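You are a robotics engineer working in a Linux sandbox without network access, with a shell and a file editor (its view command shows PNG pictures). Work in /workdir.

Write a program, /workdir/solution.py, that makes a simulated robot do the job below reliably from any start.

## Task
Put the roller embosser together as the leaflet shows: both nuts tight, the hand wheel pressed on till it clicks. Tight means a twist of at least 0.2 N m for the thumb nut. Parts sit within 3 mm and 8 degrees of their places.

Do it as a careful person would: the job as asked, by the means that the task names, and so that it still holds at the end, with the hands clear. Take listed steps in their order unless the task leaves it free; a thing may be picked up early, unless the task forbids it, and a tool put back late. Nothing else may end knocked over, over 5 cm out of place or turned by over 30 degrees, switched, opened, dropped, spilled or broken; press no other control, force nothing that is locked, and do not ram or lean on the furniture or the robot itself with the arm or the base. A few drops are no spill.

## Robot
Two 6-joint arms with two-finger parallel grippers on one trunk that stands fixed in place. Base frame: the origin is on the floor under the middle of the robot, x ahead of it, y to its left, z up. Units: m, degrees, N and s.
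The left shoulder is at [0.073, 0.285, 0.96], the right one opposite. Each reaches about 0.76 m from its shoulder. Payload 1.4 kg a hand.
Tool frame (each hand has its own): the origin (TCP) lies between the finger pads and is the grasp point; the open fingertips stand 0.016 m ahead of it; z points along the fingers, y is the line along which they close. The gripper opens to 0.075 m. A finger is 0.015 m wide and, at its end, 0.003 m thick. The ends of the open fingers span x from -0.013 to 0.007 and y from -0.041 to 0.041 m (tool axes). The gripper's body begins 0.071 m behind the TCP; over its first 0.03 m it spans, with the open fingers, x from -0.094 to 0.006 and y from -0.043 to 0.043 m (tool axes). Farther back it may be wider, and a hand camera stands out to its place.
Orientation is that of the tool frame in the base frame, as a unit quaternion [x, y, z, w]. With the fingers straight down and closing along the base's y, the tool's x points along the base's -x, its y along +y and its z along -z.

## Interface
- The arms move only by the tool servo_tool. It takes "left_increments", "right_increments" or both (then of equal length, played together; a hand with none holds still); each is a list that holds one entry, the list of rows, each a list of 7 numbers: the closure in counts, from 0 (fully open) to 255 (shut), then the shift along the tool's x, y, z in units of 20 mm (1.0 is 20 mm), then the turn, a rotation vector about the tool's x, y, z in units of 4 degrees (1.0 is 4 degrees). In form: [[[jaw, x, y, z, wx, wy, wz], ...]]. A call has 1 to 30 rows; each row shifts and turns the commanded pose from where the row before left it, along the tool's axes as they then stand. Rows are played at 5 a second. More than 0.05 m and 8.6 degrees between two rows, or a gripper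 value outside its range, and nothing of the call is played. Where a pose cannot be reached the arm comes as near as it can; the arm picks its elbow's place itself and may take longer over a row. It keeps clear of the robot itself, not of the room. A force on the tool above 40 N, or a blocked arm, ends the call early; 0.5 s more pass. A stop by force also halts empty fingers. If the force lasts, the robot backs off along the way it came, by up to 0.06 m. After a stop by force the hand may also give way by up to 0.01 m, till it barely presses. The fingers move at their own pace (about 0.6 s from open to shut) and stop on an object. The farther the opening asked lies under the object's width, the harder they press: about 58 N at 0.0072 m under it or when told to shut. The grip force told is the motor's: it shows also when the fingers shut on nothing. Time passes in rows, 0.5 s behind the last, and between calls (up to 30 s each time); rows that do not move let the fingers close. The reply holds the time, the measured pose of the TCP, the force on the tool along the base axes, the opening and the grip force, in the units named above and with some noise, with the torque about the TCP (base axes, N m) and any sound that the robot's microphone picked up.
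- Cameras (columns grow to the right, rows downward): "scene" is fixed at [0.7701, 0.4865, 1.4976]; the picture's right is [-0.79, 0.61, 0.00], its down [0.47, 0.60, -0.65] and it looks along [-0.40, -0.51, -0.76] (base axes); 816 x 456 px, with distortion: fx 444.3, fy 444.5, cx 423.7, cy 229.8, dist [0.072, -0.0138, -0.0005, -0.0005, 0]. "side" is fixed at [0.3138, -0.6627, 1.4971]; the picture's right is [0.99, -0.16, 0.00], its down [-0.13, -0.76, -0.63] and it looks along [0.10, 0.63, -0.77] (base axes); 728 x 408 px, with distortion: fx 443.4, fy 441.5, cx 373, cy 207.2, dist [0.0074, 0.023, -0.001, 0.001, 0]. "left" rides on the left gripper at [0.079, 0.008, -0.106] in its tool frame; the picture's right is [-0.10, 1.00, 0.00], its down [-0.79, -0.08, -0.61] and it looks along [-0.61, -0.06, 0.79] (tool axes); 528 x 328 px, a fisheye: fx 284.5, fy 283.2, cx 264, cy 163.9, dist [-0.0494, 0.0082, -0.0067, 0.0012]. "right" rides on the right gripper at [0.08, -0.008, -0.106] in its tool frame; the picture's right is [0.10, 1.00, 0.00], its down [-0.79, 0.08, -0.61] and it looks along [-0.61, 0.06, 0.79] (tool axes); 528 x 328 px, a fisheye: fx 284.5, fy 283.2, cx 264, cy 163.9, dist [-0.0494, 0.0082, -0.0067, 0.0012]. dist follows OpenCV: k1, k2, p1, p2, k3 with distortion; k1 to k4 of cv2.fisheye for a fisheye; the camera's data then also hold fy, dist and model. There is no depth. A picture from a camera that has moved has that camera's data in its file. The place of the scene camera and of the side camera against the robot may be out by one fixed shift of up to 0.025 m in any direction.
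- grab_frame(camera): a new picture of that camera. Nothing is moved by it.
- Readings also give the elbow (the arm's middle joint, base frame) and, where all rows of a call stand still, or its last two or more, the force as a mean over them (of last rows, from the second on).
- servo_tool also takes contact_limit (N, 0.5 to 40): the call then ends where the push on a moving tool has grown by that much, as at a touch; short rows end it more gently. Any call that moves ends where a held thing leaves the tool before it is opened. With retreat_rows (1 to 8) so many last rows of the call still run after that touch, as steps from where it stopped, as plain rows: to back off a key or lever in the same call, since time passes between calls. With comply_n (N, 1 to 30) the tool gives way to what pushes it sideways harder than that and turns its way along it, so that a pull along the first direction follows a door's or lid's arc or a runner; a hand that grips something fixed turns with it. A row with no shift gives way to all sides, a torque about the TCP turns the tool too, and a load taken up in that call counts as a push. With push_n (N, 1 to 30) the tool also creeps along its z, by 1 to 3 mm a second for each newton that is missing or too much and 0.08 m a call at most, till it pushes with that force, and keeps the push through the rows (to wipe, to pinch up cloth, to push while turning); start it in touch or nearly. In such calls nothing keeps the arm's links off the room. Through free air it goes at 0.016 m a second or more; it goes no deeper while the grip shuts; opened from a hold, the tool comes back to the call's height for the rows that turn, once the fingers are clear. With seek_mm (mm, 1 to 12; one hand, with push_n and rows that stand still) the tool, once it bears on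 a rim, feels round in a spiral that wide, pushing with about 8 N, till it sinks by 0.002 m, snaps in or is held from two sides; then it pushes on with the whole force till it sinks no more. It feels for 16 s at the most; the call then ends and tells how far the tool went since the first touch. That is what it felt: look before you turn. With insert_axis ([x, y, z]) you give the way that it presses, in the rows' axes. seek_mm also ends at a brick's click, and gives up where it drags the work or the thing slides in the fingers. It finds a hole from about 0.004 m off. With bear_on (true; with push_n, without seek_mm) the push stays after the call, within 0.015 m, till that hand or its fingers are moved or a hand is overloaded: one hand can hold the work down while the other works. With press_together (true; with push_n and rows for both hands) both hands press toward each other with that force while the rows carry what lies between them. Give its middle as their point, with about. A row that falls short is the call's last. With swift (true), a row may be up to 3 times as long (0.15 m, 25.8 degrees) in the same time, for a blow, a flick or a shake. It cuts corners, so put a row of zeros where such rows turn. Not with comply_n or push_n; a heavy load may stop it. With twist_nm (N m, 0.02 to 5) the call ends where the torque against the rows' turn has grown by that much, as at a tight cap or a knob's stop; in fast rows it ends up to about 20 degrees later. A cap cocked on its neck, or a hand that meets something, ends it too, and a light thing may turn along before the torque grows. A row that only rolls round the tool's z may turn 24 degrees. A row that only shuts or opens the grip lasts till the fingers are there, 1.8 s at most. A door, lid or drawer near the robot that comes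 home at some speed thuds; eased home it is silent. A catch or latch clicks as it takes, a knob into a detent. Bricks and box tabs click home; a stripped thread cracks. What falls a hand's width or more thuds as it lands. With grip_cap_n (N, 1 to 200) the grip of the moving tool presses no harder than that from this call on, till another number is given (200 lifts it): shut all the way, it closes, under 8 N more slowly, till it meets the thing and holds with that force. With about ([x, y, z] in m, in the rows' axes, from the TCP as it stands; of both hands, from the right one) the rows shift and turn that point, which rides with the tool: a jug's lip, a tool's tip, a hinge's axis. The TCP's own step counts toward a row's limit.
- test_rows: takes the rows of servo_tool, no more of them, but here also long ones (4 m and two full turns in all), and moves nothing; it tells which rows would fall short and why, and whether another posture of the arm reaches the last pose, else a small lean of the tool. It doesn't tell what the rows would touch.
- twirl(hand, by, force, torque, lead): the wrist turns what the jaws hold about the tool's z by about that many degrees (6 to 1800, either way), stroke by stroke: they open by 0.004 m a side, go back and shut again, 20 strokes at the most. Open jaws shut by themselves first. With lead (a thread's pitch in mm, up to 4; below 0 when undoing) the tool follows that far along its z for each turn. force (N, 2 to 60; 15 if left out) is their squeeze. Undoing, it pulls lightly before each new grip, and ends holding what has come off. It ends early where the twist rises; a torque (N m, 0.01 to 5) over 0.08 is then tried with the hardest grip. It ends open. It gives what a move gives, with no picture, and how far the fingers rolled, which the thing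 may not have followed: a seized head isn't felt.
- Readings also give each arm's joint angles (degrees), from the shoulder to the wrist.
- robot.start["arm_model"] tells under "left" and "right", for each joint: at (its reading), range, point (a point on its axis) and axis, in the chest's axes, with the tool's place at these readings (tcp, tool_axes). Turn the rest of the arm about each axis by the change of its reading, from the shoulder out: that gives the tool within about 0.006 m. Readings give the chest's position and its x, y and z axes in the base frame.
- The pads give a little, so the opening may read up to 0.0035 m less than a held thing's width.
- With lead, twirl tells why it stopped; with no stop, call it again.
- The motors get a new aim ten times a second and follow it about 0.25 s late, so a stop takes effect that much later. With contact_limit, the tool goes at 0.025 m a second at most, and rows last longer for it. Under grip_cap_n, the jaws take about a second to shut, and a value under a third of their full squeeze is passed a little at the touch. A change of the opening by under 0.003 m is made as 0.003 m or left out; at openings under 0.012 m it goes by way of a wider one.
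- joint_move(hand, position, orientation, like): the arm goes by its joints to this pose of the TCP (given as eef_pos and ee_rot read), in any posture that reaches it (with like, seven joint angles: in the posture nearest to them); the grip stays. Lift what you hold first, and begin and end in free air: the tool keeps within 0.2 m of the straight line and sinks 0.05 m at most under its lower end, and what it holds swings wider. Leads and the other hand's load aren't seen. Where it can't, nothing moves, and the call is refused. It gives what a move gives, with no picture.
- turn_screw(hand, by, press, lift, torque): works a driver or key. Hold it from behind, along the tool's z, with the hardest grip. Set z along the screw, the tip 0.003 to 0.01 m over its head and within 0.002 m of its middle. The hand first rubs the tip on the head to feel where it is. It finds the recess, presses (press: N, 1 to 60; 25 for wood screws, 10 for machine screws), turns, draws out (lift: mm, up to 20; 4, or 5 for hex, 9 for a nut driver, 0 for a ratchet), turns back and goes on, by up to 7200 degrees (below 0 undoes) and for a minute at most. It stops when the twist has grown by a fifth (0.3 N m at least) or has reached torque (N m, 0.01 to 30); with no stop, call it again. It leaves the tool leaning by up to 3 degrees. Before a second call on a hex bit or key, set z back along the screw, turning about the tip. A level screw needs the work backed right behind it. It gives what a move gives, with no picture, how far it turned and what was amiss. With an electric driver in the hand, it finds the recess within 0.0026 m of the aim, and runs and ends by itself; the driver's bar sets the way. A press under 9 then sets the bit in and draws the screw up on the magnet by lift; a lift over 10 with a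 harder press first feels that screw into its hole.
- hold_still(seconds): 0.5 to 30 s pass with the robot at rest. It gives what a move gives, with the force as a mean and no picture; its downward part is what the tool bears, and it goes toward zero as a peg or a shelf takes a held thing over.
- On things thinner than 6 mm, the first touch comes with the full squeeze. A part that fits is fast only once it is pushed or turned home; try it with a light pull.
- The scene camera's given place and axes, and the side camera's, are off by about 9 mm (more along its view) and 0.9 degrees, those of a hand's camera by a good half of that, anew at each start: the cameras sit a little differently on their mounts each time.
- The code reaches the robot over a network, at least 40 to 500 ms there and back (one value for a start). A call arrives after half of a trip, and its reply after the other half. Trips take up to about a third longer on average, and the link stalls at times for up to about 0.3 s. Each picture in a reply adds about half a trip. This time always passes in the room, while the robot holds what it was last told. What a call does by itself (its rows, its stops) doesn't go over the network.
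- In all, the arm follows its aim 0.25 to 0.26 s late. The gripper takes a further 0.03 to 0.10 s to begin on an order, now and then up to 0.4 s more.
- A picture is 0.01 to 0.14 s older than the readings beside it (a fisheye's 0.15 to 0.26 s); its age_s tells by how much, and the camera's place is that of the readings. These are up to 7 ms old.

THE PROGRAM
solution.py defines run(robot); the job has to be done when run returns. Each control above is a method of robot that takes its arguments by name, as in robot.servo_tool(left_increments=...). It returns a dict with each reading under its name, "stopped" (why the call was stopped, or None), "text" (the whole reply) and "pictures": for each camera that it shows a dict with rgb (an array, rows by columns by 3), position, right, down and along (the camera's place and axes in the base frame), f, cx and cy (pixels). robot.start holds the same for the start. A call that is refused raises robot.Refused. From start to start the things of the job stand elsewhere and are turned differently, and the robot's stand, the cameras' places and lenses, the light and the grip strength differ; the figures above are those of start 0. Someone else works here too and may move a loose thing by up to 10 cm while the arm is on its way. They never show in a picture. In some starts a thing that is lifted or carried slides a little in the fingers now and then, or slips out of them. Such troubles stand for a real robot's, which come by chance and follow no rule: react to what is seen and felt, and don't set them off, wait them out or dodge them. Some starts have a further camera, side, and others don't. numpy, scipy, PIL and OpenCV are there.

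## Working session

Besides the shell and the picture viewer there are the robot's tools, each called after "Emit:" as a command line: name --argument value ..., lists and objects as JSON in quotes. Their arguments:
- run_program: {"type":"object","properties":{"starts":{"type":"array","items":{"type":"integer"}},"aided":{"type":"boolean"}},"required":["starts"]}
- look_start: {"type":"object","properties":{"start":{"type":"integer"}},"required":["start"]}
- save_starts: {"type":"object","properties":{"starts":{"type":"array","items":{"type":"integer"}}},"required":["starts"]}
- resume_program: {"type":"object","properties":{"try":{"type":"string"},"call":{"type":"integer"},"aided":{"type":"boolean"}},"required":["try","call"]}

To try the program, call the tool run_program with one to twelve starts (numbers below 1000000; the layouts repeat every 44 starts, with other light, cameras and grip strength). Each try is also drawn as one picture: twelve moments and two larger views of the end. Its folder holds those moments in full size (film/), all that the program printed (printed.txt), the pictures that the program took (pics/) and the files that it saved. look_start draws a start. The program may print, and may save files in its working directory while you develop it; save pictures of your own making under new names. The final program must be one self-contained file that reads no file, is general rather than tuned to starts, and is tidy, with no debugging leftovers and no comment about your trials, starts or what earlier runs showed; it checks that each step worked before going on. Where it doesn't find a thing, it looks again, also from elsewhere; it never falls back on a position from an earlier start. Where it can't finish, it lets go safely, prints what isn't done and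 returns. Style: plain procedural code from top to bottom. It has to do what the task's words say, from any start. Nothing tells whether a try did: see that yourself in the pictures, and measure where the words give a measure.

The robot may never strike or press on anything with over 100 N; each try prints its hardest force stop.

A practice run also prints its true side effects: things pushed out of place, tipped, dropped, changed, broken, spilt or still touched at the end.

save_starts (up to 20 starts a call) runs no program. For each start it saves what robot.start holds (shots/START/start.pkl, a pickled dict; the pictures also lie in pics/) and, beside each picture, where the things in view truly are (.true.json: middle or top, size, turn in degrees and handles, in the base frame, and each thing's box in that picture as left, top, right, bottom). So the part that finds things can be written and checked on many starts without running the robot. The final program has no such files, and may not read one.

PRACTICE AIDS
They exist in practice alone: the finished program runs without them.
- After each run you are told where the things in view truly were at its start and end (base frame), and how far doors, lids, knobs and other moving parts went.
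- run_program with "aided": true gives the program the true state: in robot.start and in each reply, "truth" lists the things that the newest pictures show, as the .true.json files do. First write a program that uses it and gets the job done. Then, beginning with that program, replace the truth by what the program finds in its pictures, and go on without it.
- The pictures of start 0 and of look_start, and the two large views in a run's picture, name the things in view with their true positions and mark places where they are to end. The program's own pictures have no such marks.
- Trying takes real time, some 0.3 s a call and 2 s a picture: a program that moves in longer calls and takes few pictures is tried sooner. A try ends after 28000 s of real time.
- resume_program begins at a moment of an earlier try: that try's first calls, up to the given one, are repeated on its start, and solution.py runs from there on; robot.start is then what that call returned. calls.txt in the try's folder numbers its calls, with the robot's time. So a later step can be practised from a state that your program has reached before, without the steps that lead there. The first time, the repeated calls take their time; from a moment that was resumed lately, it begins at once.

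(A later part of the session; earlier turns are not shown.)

View /workdir/scratch/m0.png

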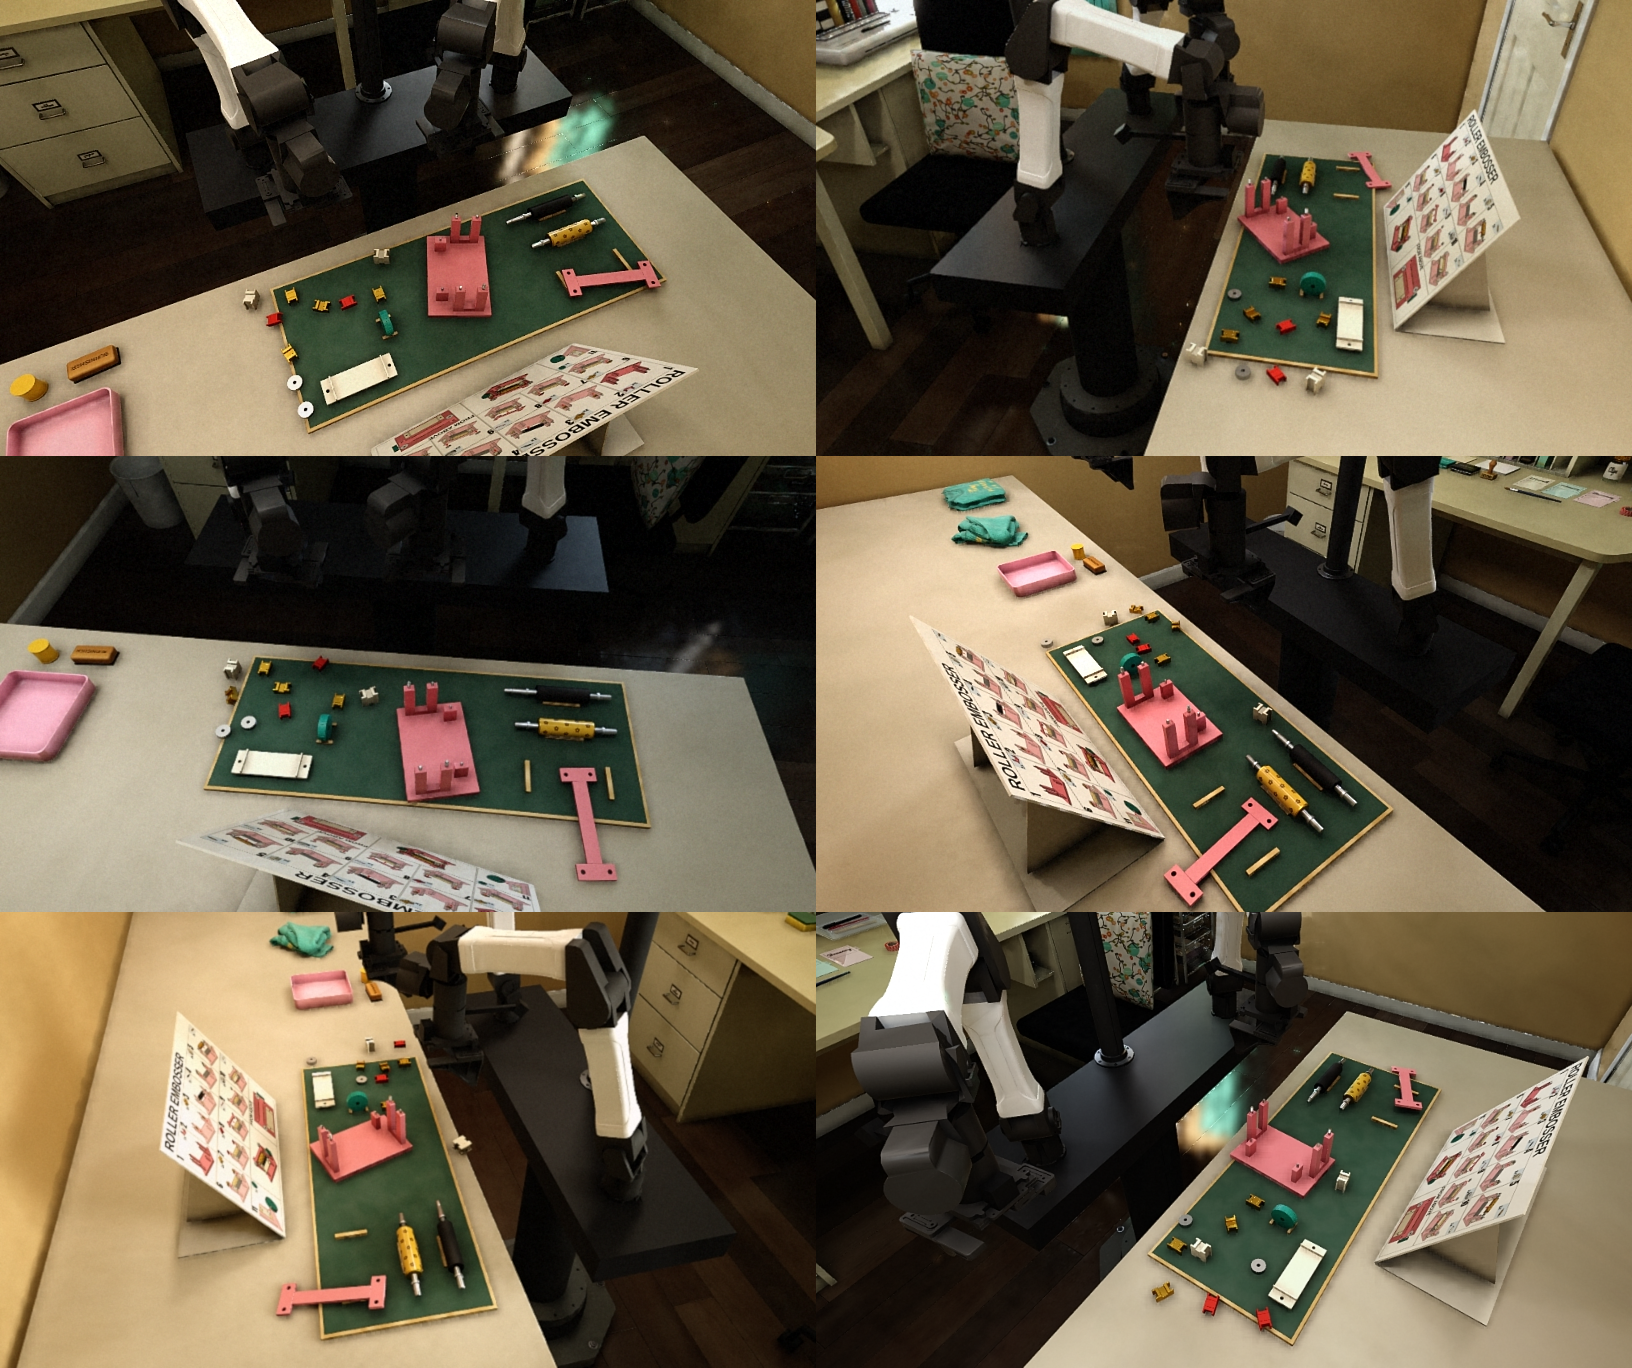

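```bash
cd /workdir; python3 - <<'E'
import cv2,numpy as np,os
ims=[]
for s in (27,19):
    a=cv2.imread(f'/workdir/shots/{s}/pics/000_scene.png'); b=cv2.imread(f'/workdir/shots/{s}/pics/000_side.png')
    b=cv2.copyMakeBorder(b,0,456-b.shape[0],0,816-b.shape[1],cv2.BORDER_CONSTANT)
    ims.append(np.hstack([a,b]))
cv2.imwrite('scratch/a.png',np.vstack(ims))
E
cat shots/27/pics/000_s*e.json
```

```text
{"position": [0.6798, -0.4011, 1.6273], "right": [0.7337, 0.6795, 0.0], "down": [0.5692, -0.6146, -0.5461], "along": [-0.3711, 0.4007, -0.8377], "f": 399.9, "cx": 423.7, "cy": 229.8, "fy": 400.1, "dist": [0.072, -0.0138, -0.0005, -0.0005, 0], "model": "radial", "age_s": 0.046}{"time_s": 0.0, "things": [{"name": "embosser frame", "centre": [0.283, 0.046, 0.805], "size": [0.188, 0.125, 0.111], "yaw": 174.0, "tilt": 0, "foot_top_z": [0.749, 0.86], "box": [394, 170, 476, 249]}, {"name": "half bearing", "centre": [0.257, -0.189, 0.756], "size": [0.019, 0.032, 0.014], "yaw": 24.0, "tilt": 0, "foot_top_z": [0.749, 0.763], "box": [355, 256, 368, 272]}, {"name": "double bearing", "centre": [0.445, -0.031, 0.764], "size": [0.019, 0.032, 0.03], "yaw": 103.0, "tilt": 0, "foot_top_z": [0.749, 0.779], "box": [455, 257, 472, 275]}, {"name": "half bearing", "centre": [0.24, -0.292, 0.756], "size": [0.019, 0.032, 0.014], "yaw": -90.0, "tilt": 180, "foot_top_z": [0.749, 0.763], "box": [315, 281, 332, 297]}, {"name": "spring pad", "centre": [0.252, -0.363, 0.746], "size": [0.019, 0.032, 0.012], "yaw": -133.0, "tilt": 0, "foot_top_z": [0.74, 0.752], "box": [297, 308, 309, 323]}, {"name": "half bearing", "centre": [0.305, -0.252, 0.756], "size": [0.019, 0.032, 0.014], "yaw": -19.0, "tilt": 0, "foot_top_z": [0.749, 0.763], "box": [347, 287, 363, 302]}, {"name": "double bearing", "centre": [0.209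, -0.194, 0.764], "size": [0.019, 0.032, 0.03], "yaw": -17.0, "tilt": 0, "foot_top_z": [0.749, 0.779], "box": [337, 243, 355, 261]}, {"name": "half bearing", "centre": [0.306, -0.13, 0.756], "size": [0.019, 0.032, 0.014], "yaw": -90.0, "tilt": 180, "foot_top_z": [0.749, 0.763], "box": [386, 253, 401, 268]}, {"name": "spring pad", "centre": [0.328, -0.308, 0.755], "size": [0.019, 0.032, 0.012], "yaw": -80.0, "tilt": 0, "foot_top_z": [0.749, 0.761], "box": [335, 311, 352, 326]}, {"name": "rubber roller", "centre": [0.254, 0.29, 0.764], "size": [0.03, 0.03, 0.203], "yaw": 0.0, "tilt": 90, "foot_top_z": [0.748, 0.78], "box": [460, 132, 506, 174]}, {"name": "flower roller", "centre": [0.331, 0.3, 0.764], "size": [0.03, 0.03, 0.184], "yaw": -180.0, "tilt": 90, "foot_top_z": [0.748, 0.78], "box": [485, 145, 527, 185]}, {"name": "top bridge", "centre": [0.469, 0.335, 0.758], "size": [0.184, 0.06, 0.006], "yaw": 103.0, "tilt": 4, "foot_top_z": [0.749, 0.767], "box": [532, 155, 579, 214]}, {"name": "feed plate", "centre": [0.45, -0.22, 0.762], "size": [0.132, 0.044, 0.011], "yaw": -90.0, "tilt": 0, "foot_top_z": [0.757, 0.768], "box": [382, 298, 438, 355]}, {"name": "thumb nut", "centre": [0.482, -0.362, 0.745], "size": [0.026, 0.026, 0.01], "yaw": -42.0, "tilt": 0, "foot_top_z": [0.74, 0.75], "box": [367, 381, 381, 395]}, {"name": "thumb nut", "centre": [0.308, -0.176, 0.754], "size": [0.026, 0.026, 0.01], "yaw": -9.0, "tilt": 0, "foot_top_z": [0.749, 0.759], "box": [375, 268, 386, 280]}, {"name": "hand wheel", "centre": [0.376, -0.14, 0.773], "size": [0.048, 0.048, 0.014], "yaw": -180.0, "tilt": 90, "foot_top_z": [0.748, 0.798], "box": [402, 267, 421, 287]}]}{"position": [0.0384, 0.2993, 1.7684], "right": [-0.6638, -0.7479, 0.0], "down": [-0.7031, 0.624, -0.3411], "along": [0.2551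, -0.2264, -0.94], "f": 407.5, "cx": 373.0, "cy": 207.2, "fy": 405.8, "dist": [0.0074, 0.023, -0.001, 0.001, 0], "model": "radial", "age_s": 0.023}{"time_s": 0.0, "things": [{"name": "embosser frame", "centre": [0.283, 0.046, 0.805], "size": [0.188, 0.125, 0.111], "yaw": 174.0, "tilt": 0, "foot_top_z": [0.749, 0.86], "box": [341, 181, 421, 244]}, {"name": "half bearing", "centre": [0.257, -0.189, 0.756], "size": [0.019, 0.032, 0.014], "yaw": 24.0, "tilt": 0, "foot_top_z": [0.749, 0.763], "box": [446, 157, 457, 172]}, {"name": "double bearing", "centre": [0.445, -0.031, 0.764], "size": [0.019, 0.032, 0.03], "yaw": 103.0, "tilt": 0, "foot_top_z": [0.749, 0.779]}, {"name": "half bearing", "centre": [0.24, -0.292, 0.756], "size": [0.019, 0.032, 0.014], "yaw": -90.0, "tilt": 180, "foot_top_z": [0.749, 0.763], "box": [476, 140, 490, 153]}, {"name": "spring pad", "centre": [0.252, -0.363, 0.746], "size": [0.019, 0.032, 0.012], "yaw": -133.0, "tilt": 0, "foot_top_z": [0.74, 0.752], "box": [492, 125, 500, 136]}, {"name": "half bearing", "centre": [0.305, -0.252, 0.756], "size": [0.019, 0.032, 0.014], "yaw": -19.0, "tilt": 0, "foot_top_z": [0.749, 0.763], "box": [449, 134, 463, 145]}, {"name": "double bearing", "centre": [0.209, -0.194, 0.764], "size": [0.019, 0.032, 0.03], "yaw": -17.0, "tilt": 0, "foot_top_z": [0.749, 0.779], "box": [459, 167, 475, 181]}, {"name": "half bearing", "centre": [0.306, -0.13, 0.756], "size": [0.019, 0.032, 0.014], "yaw": -90.0, "tilt": 180, "foot_top_z": [0.749, 0.763], "box": [417, 158, 430, 172]}, {"name": "spring pad", "centre": [0.328, -0.308, 0.755], "size": [0.019, 0.032, 0.012], "yaw": -80.0, "tilt": 0, "foot_top_z": [0.749, 0.761], "box": [457, 116, 471, 128]}, {"name": "rubber roller", "centre": [0.254, 0.29, 0.764], "size": [0.03, 0.03, 0.203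], "yaw": 0.0, "tilt": 90, "foot_top_z": [0.748, 0.78], "box": [279, 267, 321, 311]}, {"name": "flower roller", "centre": [0.331, 0.3, 0.764], "size": [0.03, 0.03, 0.184], "yaw": -180.0, "tilt": 90, "foot_top_z": [0.748, 0.78], "box": [259, 236, 321, 287]}, {"name": "top bridge", "centre": [0.469, 0.335, 0.758], "size": [0.184, 0.06, 0.006], "yaw": 103.0, "tilt": 4, "foot_top_z": [0.749, 0.767], "box": [212, 197, 280, 265]}, {"name": "feed plate", "centre": [0.45, -0.22, 0.762], "size": [0.132, 0.044, 0.011], "yaw": -90.0, "tilt": 0, "foot_top_z": [0.757, 0.768], "box": [396, 94, 434, 130]}, {"name": "thumb nut", "centre": [0.482, -0.362, 0.745], "size": [0.026, 0.026, 0.01], "yaw": -42.0, "tilt": 0, "foot_top_z": [0.74, 0.75]}, {"name": "thumb nut", "centre": [0.308, -0.176, 0.754], "size": [0.026, 0.026, 0.01], "yaw": -9.0, "tilt": 0, "foot_top_z": [0.749, 0.759], "box": [430, 150, 440, 161]}, {"name": "hand wheel", "centre": [0.376, -0.14, 0.773], "size": [0.048, 0.048, 0.014], "yaw": -180.0, "tilt": 90, "foot_top_z": [0.748, 0.798], "box": [401, 134, 417, 152]}]}
```

View /workdir/scratch/a.png

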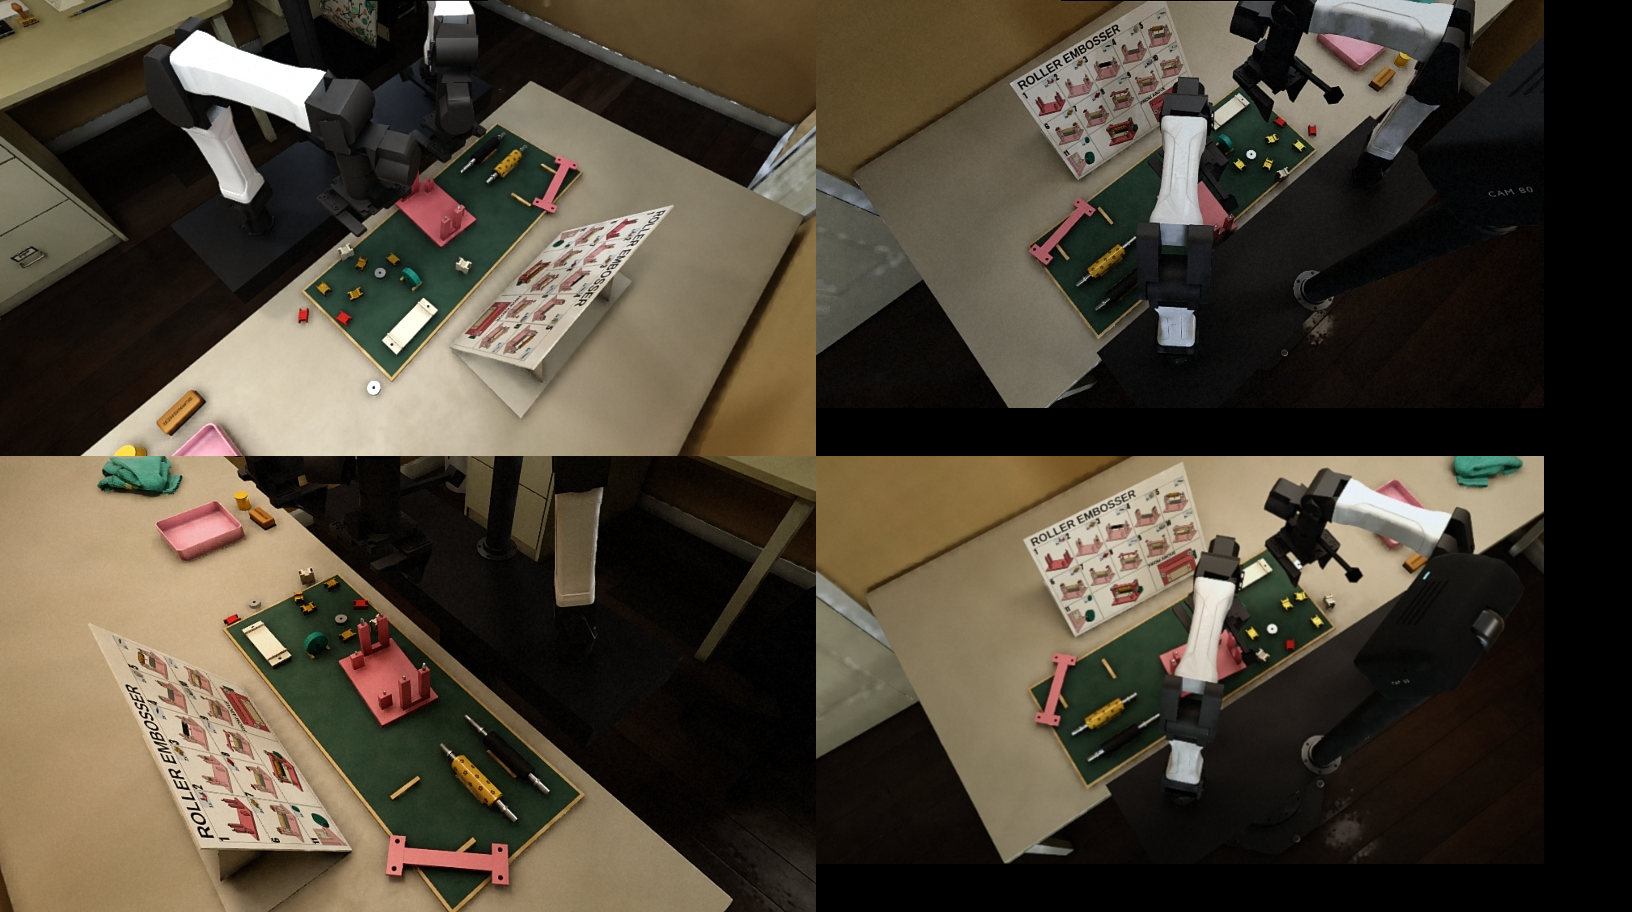

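```bash
cd /workdir; cat > tools/cam.py <<'E'
import numpy as np, cv2, json
def load(p):
    c=json.load(open(p.replace('.png','.json')))
    for k in ('position','right','down','along','dist'): c[k]=np.array(c[k],float)
    c['rgb']=cv2.imread(p)[:,:,::-1].copy()
    return c
def Rof(c):
    R=np.array([c['right'],c['down'],c['along']],float).T
    u,s,v=np.linalg.svd(R); return u@v
def K(c): return np.array([[c['f'],0,c['cx']],[0,c['fy'],c['cy']],[0,0,1.]])
def rays(c,uv):
    uv=np.asarray(uv,float).reshape(-1,1,2)
    if c['model']=='fisheye': n=cv2.fisheye.undistortPoints(uv,K(c),np.array(c['dist'],float)).reshape(-1,2)
    else: n=cv2.undistortPoints(uv,K(c),np.array(c['dist'],float)).reshape(-1,2)
    d=np.c_[n,np.ones(len(n))]@Rof(c).T
    return d/np.linalg.norm(d,axis=1)[:,None]
def proj(c,P):
    q=(np.asarray(P,float).reshape(-1,3)-c['position'])@Rof(c)
    if c['model']=='fisheye':
        r=np.hypot(q[:,0],q[:,1]); th=np.arctan2(r,q[:,2]); k=c['dist']
        td=th*(1+k[0]*th**2+k[1]*th**4+k[2]*th**6+k[3]*th**8); s=td/np.maximum(r,1e-12)
        return np.c_[c['f']*q[:,0]*s+c['cx'],c['fy']*q[:,1]*s+c['cy']]
    return cv2.projectPoints(q,np.zeros(3),np.zeros(3),K(c),np.array(c['dist'],float))[0].reshape(-1,2)
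def tri(cs,uvs):
    A=np.zeros((3,3));b=np.zeros(3)
    for c,uv in zip(cs,uvs):
        d=rays(c,uv)[0];M=np.eye(3)-np.outer(d,d);A+=M;b+=M@c['position']
    return np.linalg.solve(A,b)
def onz(c,uv,z):
    d=rays(c,uv); return c['position']+d*((z-c['position'][2])/d[:,2])[:,None]
E
python3 - <<'E'
import sys; sys.path.insert(0,'tools')
from cam import *
a=load('shots/27/pics/000_scene.png');b=load('shots/27/pics/000_side.png')
print(tri([a,b],[(673,206),(193,81)]))
print(onz(b,(262,181),0.745))
print(tri([a,b],[(451,347),(347,0)]))
print(onz(a,[(529,82),(582,165),(391,380),(304,292)],0.749))
a=load('shots/19/pics/000_scene.png');b=load('shots/19/pics/000_side.png')
print(tri([a,b],[(201,850-456),(1024-816,539-456)]),tri([a,b],[(89,625-456),(1184-816,463-456)]),tri([a,b],[(351,851-456),(1075-816,637-456)]))
E
```

```text
[0.71033748 0.22059624 1.03666845]
[[0.57486587 0.22916563 0.745     ]]
[ 0.62142691 -0.20506917  1.04125445]
[[ 0.14659335  0.70031919  0.749     ]
 [ 0.4748233   0.49406453  0.749     ]
 [ 0.49515292 -0.30220161  0.749     ]
 [ 0.20243679 -0.30189528  0.749     ]]
[0.70233731 0.30249941 1.00700578] [ 0.67886318 -0.11543725  1.00971331] [0.54893777 0.31389066 0.75003799]
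```

```bash
cd /workdir; python3 - <<'E'
import cv2,numpy as np
ims=[cv2.resize(cv2.imread(f'shots/{s}/pics/000_{h}.png'),None,fx=1.5,fy=1.5,interpolation=cv2.INTER_CUBIC) for s in (0,19) for h in ('left','right')]
cv2.imwrite('scratch/a.png',np.vstack([np.hstack(ims[:2]),np.hstack(ims[2:])]))
E
cat > solution.py <<'E'
import numpy as np, sys, os
from scipy.spatial.transform import Rotation as Rot
def pose(r,h): return np.array(r[h+'_eef_pos']), Rot.from_quat(r[h+'_ee_rot']).as_matrix()
def rows_to(p,R,p1,R1,jaw,v=0.03,w=7):
    rv=Rot.from_matrix(R.T@R1).as_rotvec()
    n=int(max(1,np.ceil(np.linalg.norm(p1-p)/v),np.ceil(np.degrees(np.linalg.norm(rv))/w)))
    out=[]
    for i in range(n):
        Ri=R@Rot.from_rotvec(rv*i/n).as_matrix()
        out.append([jaw,*(Ri.T@(p1-p)/n/0.02),*(np.degrees(rv)/n/4)])
    return [[float(x) for x in r] for r in out]
DOWN=np.diag([-1.,1,-1])
def run(robot):
    print(os.getcwd(),os.listdir('.'),os.path.exists('/workdir/tools'),[a for a in dir(robot)])
    r=robot.start
    for h,ys in (('left',(0.25,0.17,0.09)),('right',(0.05,-0.03,-0.09))):
        p0,R0=pose(r,h)
        for y in ys:
          for s in (0.22,0.13,0.05):
            tgt=np.array([0.549-(0.314-y)*0.056,y,0.75])+s*np.array([0.512,-0.03,0.858])
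            R1=Rot.from_euler('y',-35,degrees=True).as_matrix()@DOWN
            cam=tgt-0.18*np.array([0.78,0,-0.62])
            p1=cam-R1@np.array([0.08,0,-0.106])
            p,R=pose(r,h)
            r=robot.servo_tool(**{h+'_increments':[rows_to(p,R,p1,R1,0)]})
            p,R=pose(r,h)
            print(h,p1.round(4),((p-p1)*1000).round(1),np.degrees(Rot.from_matrix(R@R1.T).as_rotvec()).round(1),r['stopped'],list(r['pictures']),r['time_s'])
            if y==0.25 and s==0.22: print(r['text'])
            g=robot.grab_frame(camera=h)
        p,R=pose(r,h)
        r=robot.servo_tool(**{h+'_increments':[rows_to(p,R,np.array([0.25,0.3 if h=='left' else -0.3,1.0]),R0,0)]})
    print(g['text'])
E
```

```text
(no output)
```

View /workdir/scratch/a.png

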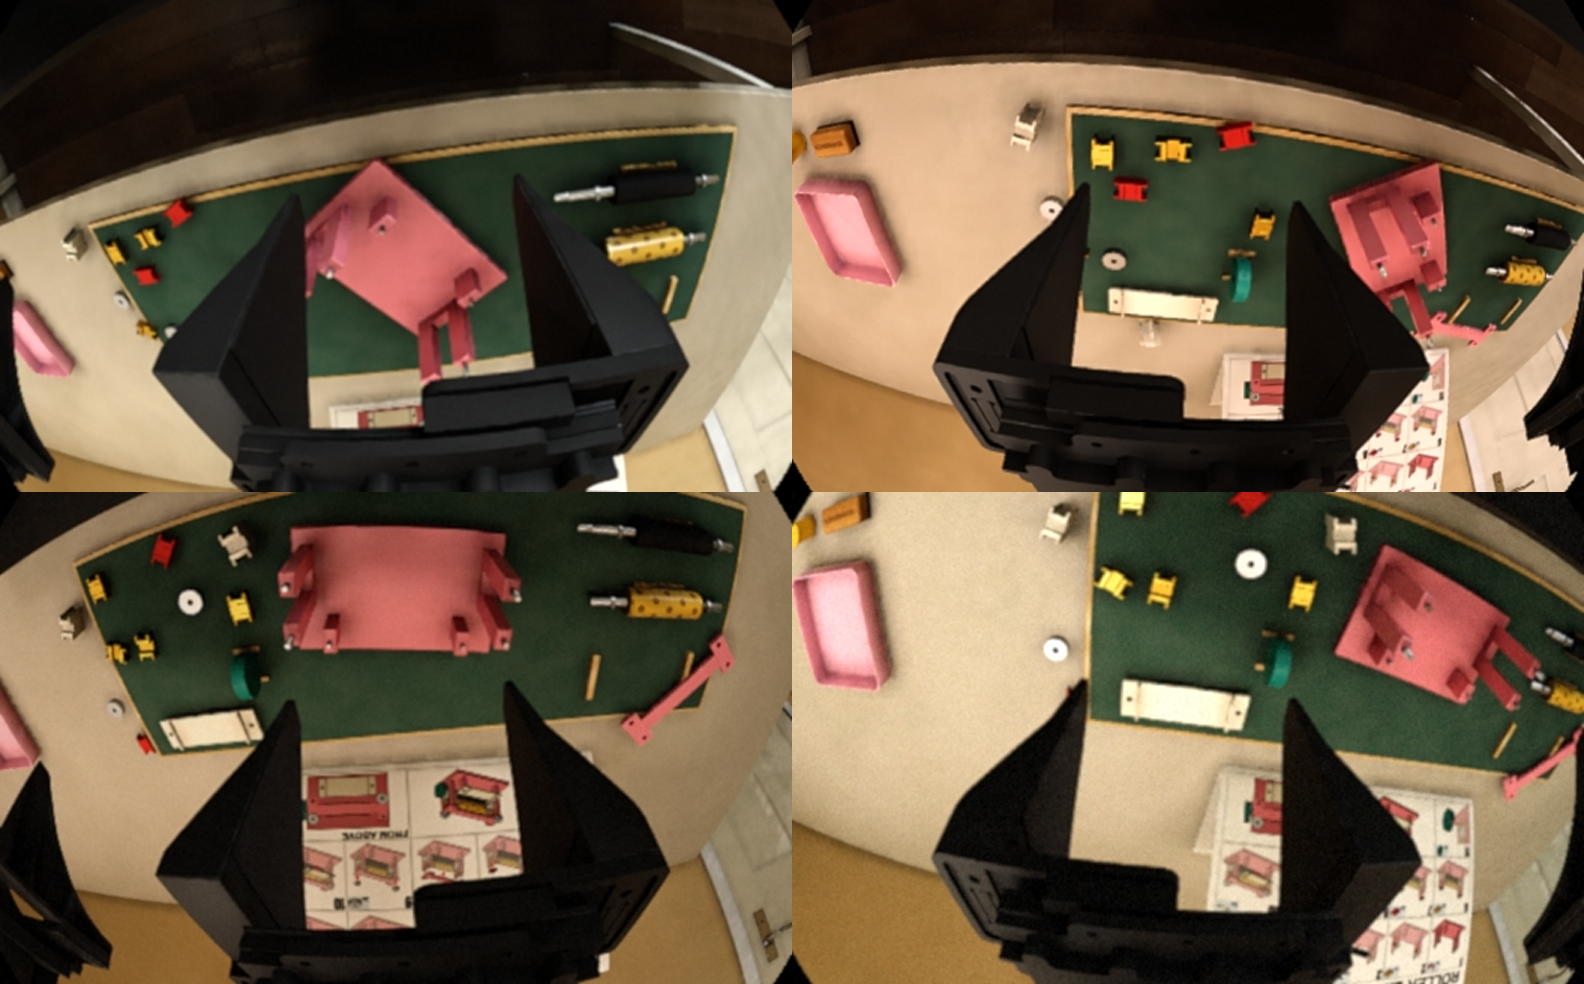

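Emit:
run_program --starts '[19]' --aided true

```text
start 19: the program ran to its end; ended at 35 s after 38 calls; force stops 0; side effects: none; picture: runs/005_start19/film.png
truly, at the start (base frame, m): embosser frame middle [0.312, 0.071, 0.805], turned 82.0 degrees; half bearing middle [0.323, -0.252, 0.756], turned 155.0 degrees; double bearing middle [0.239, -0.061, 0.764], turned 105.0 degrees; half bearing middle [0.24, -0.242, 0.756], turned -90.0 degrees; spring pad middle [0.227, -0.144, 0.755], turned -126.0 degrees; half bearing middle [0.325, -0.207, 0.756], turned 82.0 degrees; double bearing middle [0.269, -0.307, 0.755], turned -109.0 degrees; half bearing middle [0.306, -0.08, 0.756], turned -90.0 degrees; spring pad middle [0.471, -0.29, 0.746], turned -88.0 degrees; rubber roller middle [0.254, 0.34, 0.764], turned 0.0 degrees; flower roller middle [0.331, 0.35, 0.764], turned -180.0 degrees; top bridge middle [0.455, 0.418, 0.76], turned -44.0 degrees; feed plate middle [0.45, -0.17, 0.762], turned -90.0 degrees; thumb nut middle [0.288, -0.132, 0.754], turned -71.0 degrees; thumb nut middle [0.406, -0.311, 0.745], turned 143.0 degrees; hand wheel middle [0.376, -0.09, 0.773], turned -180.0 degrees
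truly, at the end (base frame, m): embosser frame middle [0.312, 0.071, 0.805], turned 82.0 degrees; half bearing middle [0.323, -0.252, 0.756], turned 155.0 degrees; double bearing middle [0.239, -0.061, 0.764], turned 105.0 degrees; half bearing middle [0.24, -0.242, 0.756], turned -90.0 degrees; spring pad middle [0.227, -0.144, 0.755], turned -126.0 degrees; half bearing middle [0.325, -0.207, 0.756], turned 82.0 degrees; double bearing middle [0.269, -0.307, 0.755], turned -109.0 degrees; half bearing middle [0.306, -0.08, 0.756], turned -90.0 degrees; spring pad middle [0.471, -0.29, 0.746], turned -88.0 degrees; rubber roller middle [0.254, 0.34, 0.764], turned 0.0 degrees; flower roller middle [0.331, 0.35, 0.764], turned -180.0 degrees; top bridge middle [0.455, 0.418, 0.76], turned -44.0 degrees; feed plate middle [0.45, -0.17, 0.762], turned -90.0 degrees; thumb nut middle [0.288, -0.132, 0.754], turned -71.0 degrees; thumb nut middle [0.406, -0.311, 0.745], turned 143.0 degrees; hand wheel middle [0.376, -0.09, 0.773], turned -180.0 degrees
__', '__new__', '__reduce__', '__reduce_ex__', '__repr__', '__setattr__', '__sizeof__', '__static_attributes__', '__str__', '__subclasshook__', '__weakref__', '_answer', '_n', 'start']
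left [0.644  0.2434 1.0094] [-56.5 -21.8  -8.4] [0.2 6.4 0.1] None [] 3.2
time_s: 3.2
left_eef_pos: [0.5875, 0.2216, 1.001]
left_ee_rot: [0.0, 0.969, 0.002, 0.247]
left_wrist_force: [2.1, -0.9, 1.4]
left_wrist_torque: [0.0, 0.04, 0.01]
left_grip_width: 0.075
left_finger_force: 0.0
left_joint angles: [9.3, 56.2, 0.0, 17.6, 78.0, 94.7, 8.0]
left_elbow: [0.2959, 0.261, 1.107]
left hand out of reach, approached as far as the arm can: row 13 (row 13: the arm can't take that pose from this posture; short by 0.029 m and 2.0 degrees)
right_eef_pos: [0.2811, -0.1812, 1.0127]
right_ee_rot: [0.002, 1.0, 0.001, 0.0]
right_wrist_force: [0.0, -0.5, -0.7]
right_wrist_torque: [0.02, -0.01, 0.0]
right_grip_width: 0.075
right_finger_force: 0.0
right_joint angles: [24.1, 4.3, 0.0, 92.7, 83.0, 89.9, 24.3]
right_elbow: [0.096, -0.2841, 1.2229]
left joints allow a turn about the tool's z of: [130.0, -110.0]
chest position: [0.0, -0.0, 0.9599]
chest axes: [[1.0, 0.0, 0.0], [0.0, 1.0, 0.0], [0.0, 0.0, 1.0]]
left [0.5979 0.2461 0.9322] [ 8.7 -2.8 15.1] [-0.3 -3.1 -0.2] None [] 4.5
left [0.5569 0.2485 0.8636] [-3.8 -0.7 -8.6] [0.1 1.4 0. ] None [] 6.0
left [0.6395 0.1634 1.0094] [-22.8  17.2 -36.7] [0.4 2.  0.1] None [] 8.0
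left [0.5934 0.1661 0.9322] [ 7.4 -0.3 12.7] [-0.9 -3.1 -0.3] None [] 9.1
left [0.5525 0.1685 0.8636] [-3.7  3.9 -4.5] [0.5 1.4 0. ] None [] 10.6
left [0.635  0.0834 1.0094] [-30.1  28.2 -55.6] [0.4 1.4 0.2] None [] 12.3
left [0.5889 0.0861 0.9322] [ 4.8 -1.1  9.9] [-0.8 -2.  -0.4] None [] 13.4
left [0.548  0.0885 0.8636] [-3.5  1.7 -3.5] [0.5 1.  0.2] None [] 14.9
right [0.6328 0.0434 1.0094] [-164.8 -106.2    1.2] [ 0.2 16.1  0.1] None [] 20.3
right [0.5867 0.0461 0.9322] [-100.4  -91.7   66.9] [ 0.4 13.1  0.1] None [] 21.4
right [0.5457 0.0485 0.8636] [ 1.7 -0.7 -4.4] [-0.1  0.1 -0. ] None [] 23.3
right [ 0.6283 -0.0366  1.0094] [ -73.2   77.6 -131.6] [ 0.4 -0.4 -0. ] None [] 24.2
right [ 0.5822 -0.0339  0.9322] [ 1.1 -1.2  1.8] [-0.1 -0.2 -0.4] None [] 25.7
right [ 0.5413 -0.0315  0.8636] [-3.4 -4.8 -3.5] [-0.4  1.   0.5] None [] 27.0
right [ 0.6249 -0.0966  1.0094] [-31.7  24.7 -45.6] [ 0.2 -0.7  0.2] None [] 28.7
right [ 0.5789 -0.0939  0.9322] [ 0.3  2.9 -6.9] [-0.4  0.3  0.1] None [] 29.8
right [ 0.5379 -0.0915  0.8636] [-1.1 -6.  -3.5] [-0.   0.8 -0.4] None [] 31.2
taken
```

```bash
cd /workdir; ls -R runs/005_start19 | head -70; head -c 900 runs/005_start19/printed.txt; cat runs/005_start19/calls.txt | cut -c1-150| head; python3 - <<'E'
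import cv2,numpy as np,glob
fs=sorted(glob.glob('runs/005_start19/pics/*.png'));fs=[f for f in fs if '000_' not in f]
ims=[cv2.imread(f)[::-1,::-1] for f in fs]
print(len(ims))
cv2.imwrite('scratch/a.png',np.vstack([np.hstack(ims[i:i+3]) for i in range(0,18,3)]))
E
```

```text
runs/005_start19:
calls.txt
film
film.png
pics
printed.txt
solution.py

runs/005_start19/film:
00_0s.png
01_6s.png
02_6s.png
03_12s.png
04_18s.png
05_18s.png
06_23s.png
07_23s.png
08_29s.png
09_35s.png
10_35s.png
11_35s.png

runs/005_start19/pics:
000_left.json
000_left.png
000_right.json
000_right.png
000_scene.json
000_scene.png
000_side.json
000_side.png
002_left.json
002_left.png
004_left.json
004_left.png
007_left.json
007_left.png
009_left.json
009_left.png
011_left.json
011_left.png
013_left.json
013_left.png
016_left.json
016_left.png
018_left.json
018_left.png
020_left.json
020_left.png
024_right.json
024_right.png
026_right.json
026_right.png
029_right.json
029_right.png
031_right.json
031_right.png
033_right.json
033_right.png
035_right.json
035_right.png
038_right.json
038_right.png
040_right.json
040_right.png
042_right.json
042_right.png
/workdir/runs/005_start19 ['.link', 'solution.py', 'printed.txt', 'pics'] True ['Refused', '__class__', '__delattr__', '__dict__', '__dir__', '__doc__', '__eq__', '__firstlineno__', '__format__', '__ge__', '__getattr__', '__getattribute__', '__getstate__', '__gt__', '__hash__', '__init__', '__init_subclass__', '__le__', '__lt__', '__module__', '__ne__', '__new__', '__reduce__', '__reduce_ex__', '__repr__', '__setattr__', '__sizeof__', '__static_attributes__', '__str__', '__subclasshook__', '__weakref__', '_answer', '_n', 'start']
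left [0.644  0.2434 1.0094] [-56.5 -21.8  -8.4] [0.2 6.4 0.1] None [] 3.2
time_s: 3.2
left_eef_pos: [0.5875, 0.2216, 1.001]
left_ee_rot: [0.0, 0.969, 0.002, 0.247]
left_wrist_force: [2.1, -0.9, 1.4]
left_wrist_torque: [0.0, 0.04, 0.01]
left_grip_width: 0.075
left_finger_force: 0.0
left_joint angles: [9.3, 56.2, 0.0, 17.6, 78.0, 94.7, 8.0]
left_elbow: [0.2959, 0.1 3.2 s servo_tool
2 3.3 s grab_frame
3 4.5 s servo_tool
4 4.5 s grab_frame
5 6.0 s servo_tool
6 6.0 s grab_frame
7 8.0 s servo_tool
8 8.0 s grab_frame
9 9.1 s servo_tool
10 9.1 s grab_frame
18
```

View /workdir/scratch/a.png

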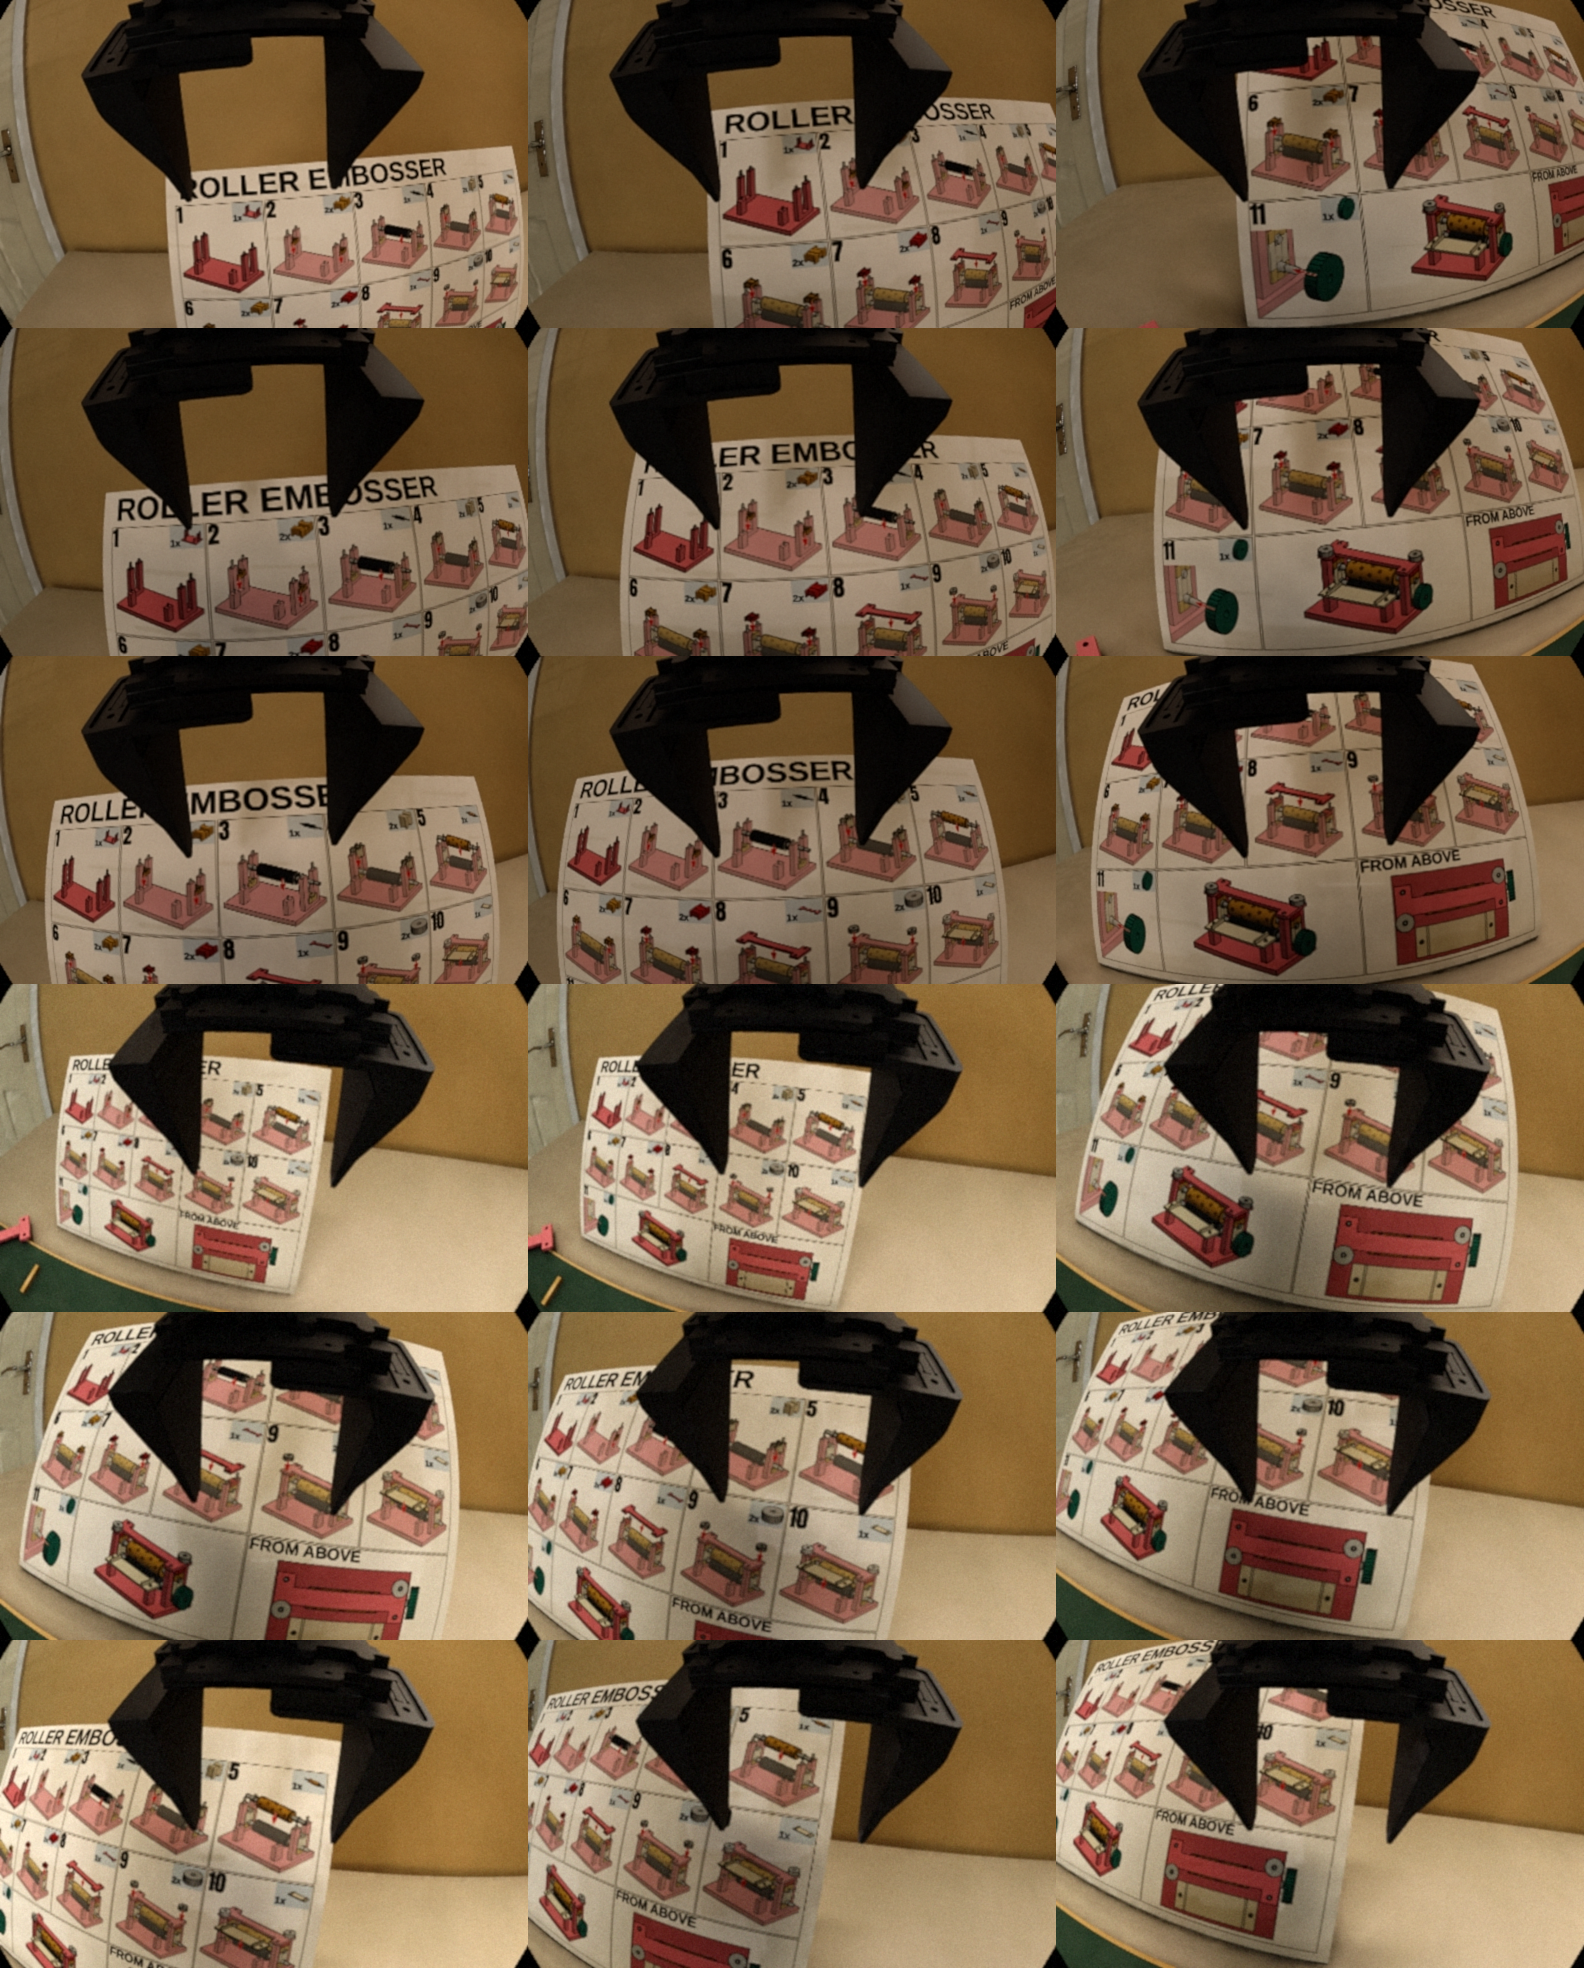

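```bash
cd /workdir; python3 - <<'E'
import cv2,numpy as np,glob
fs=sorted(glob.glob('runs/005_start19/pics/*.png'));fs=[f for f in fs if '000_' not in f]
ims=[cv2.imread(f)[::-1,::-1] for f in fs]
def crop(i,x,y,w=130,h=110,s=4):
    c=ims[i][y:y+h,x:x+w].astype(float); c=np.clip(c*255/np.percentile(c,97),0,255).astype(np.uint8)
    return cv2.resize(c,(w*s,h*s),interpolation=cv2.INTER_LANCZOS4)
L=[crop(1,180,132),crop(3,200,190),crop(6,210,160),crop(6,320,155),crop(16,195,55),crop(2,185,85),crop(5,185,90),crop(8,185,95),crop(13,125,185),crop(16,185,165),crop(2,190,195),crop(5,250,200),crop(8,140,212),crop(14,160,190,140,118,4)[:440,:520],crop(8,330,200)]
cv2.imwrite('scratch/a.png',np.vstack([np.hstack(L[i:i+3]) for i in range(0,9,3)]))
cv2.imwrite('scratch/b.png',np.vstack([np.hstack(L[i:i+3]) for i in range(9,15,3)]))
E
```

```text
(no output)
```

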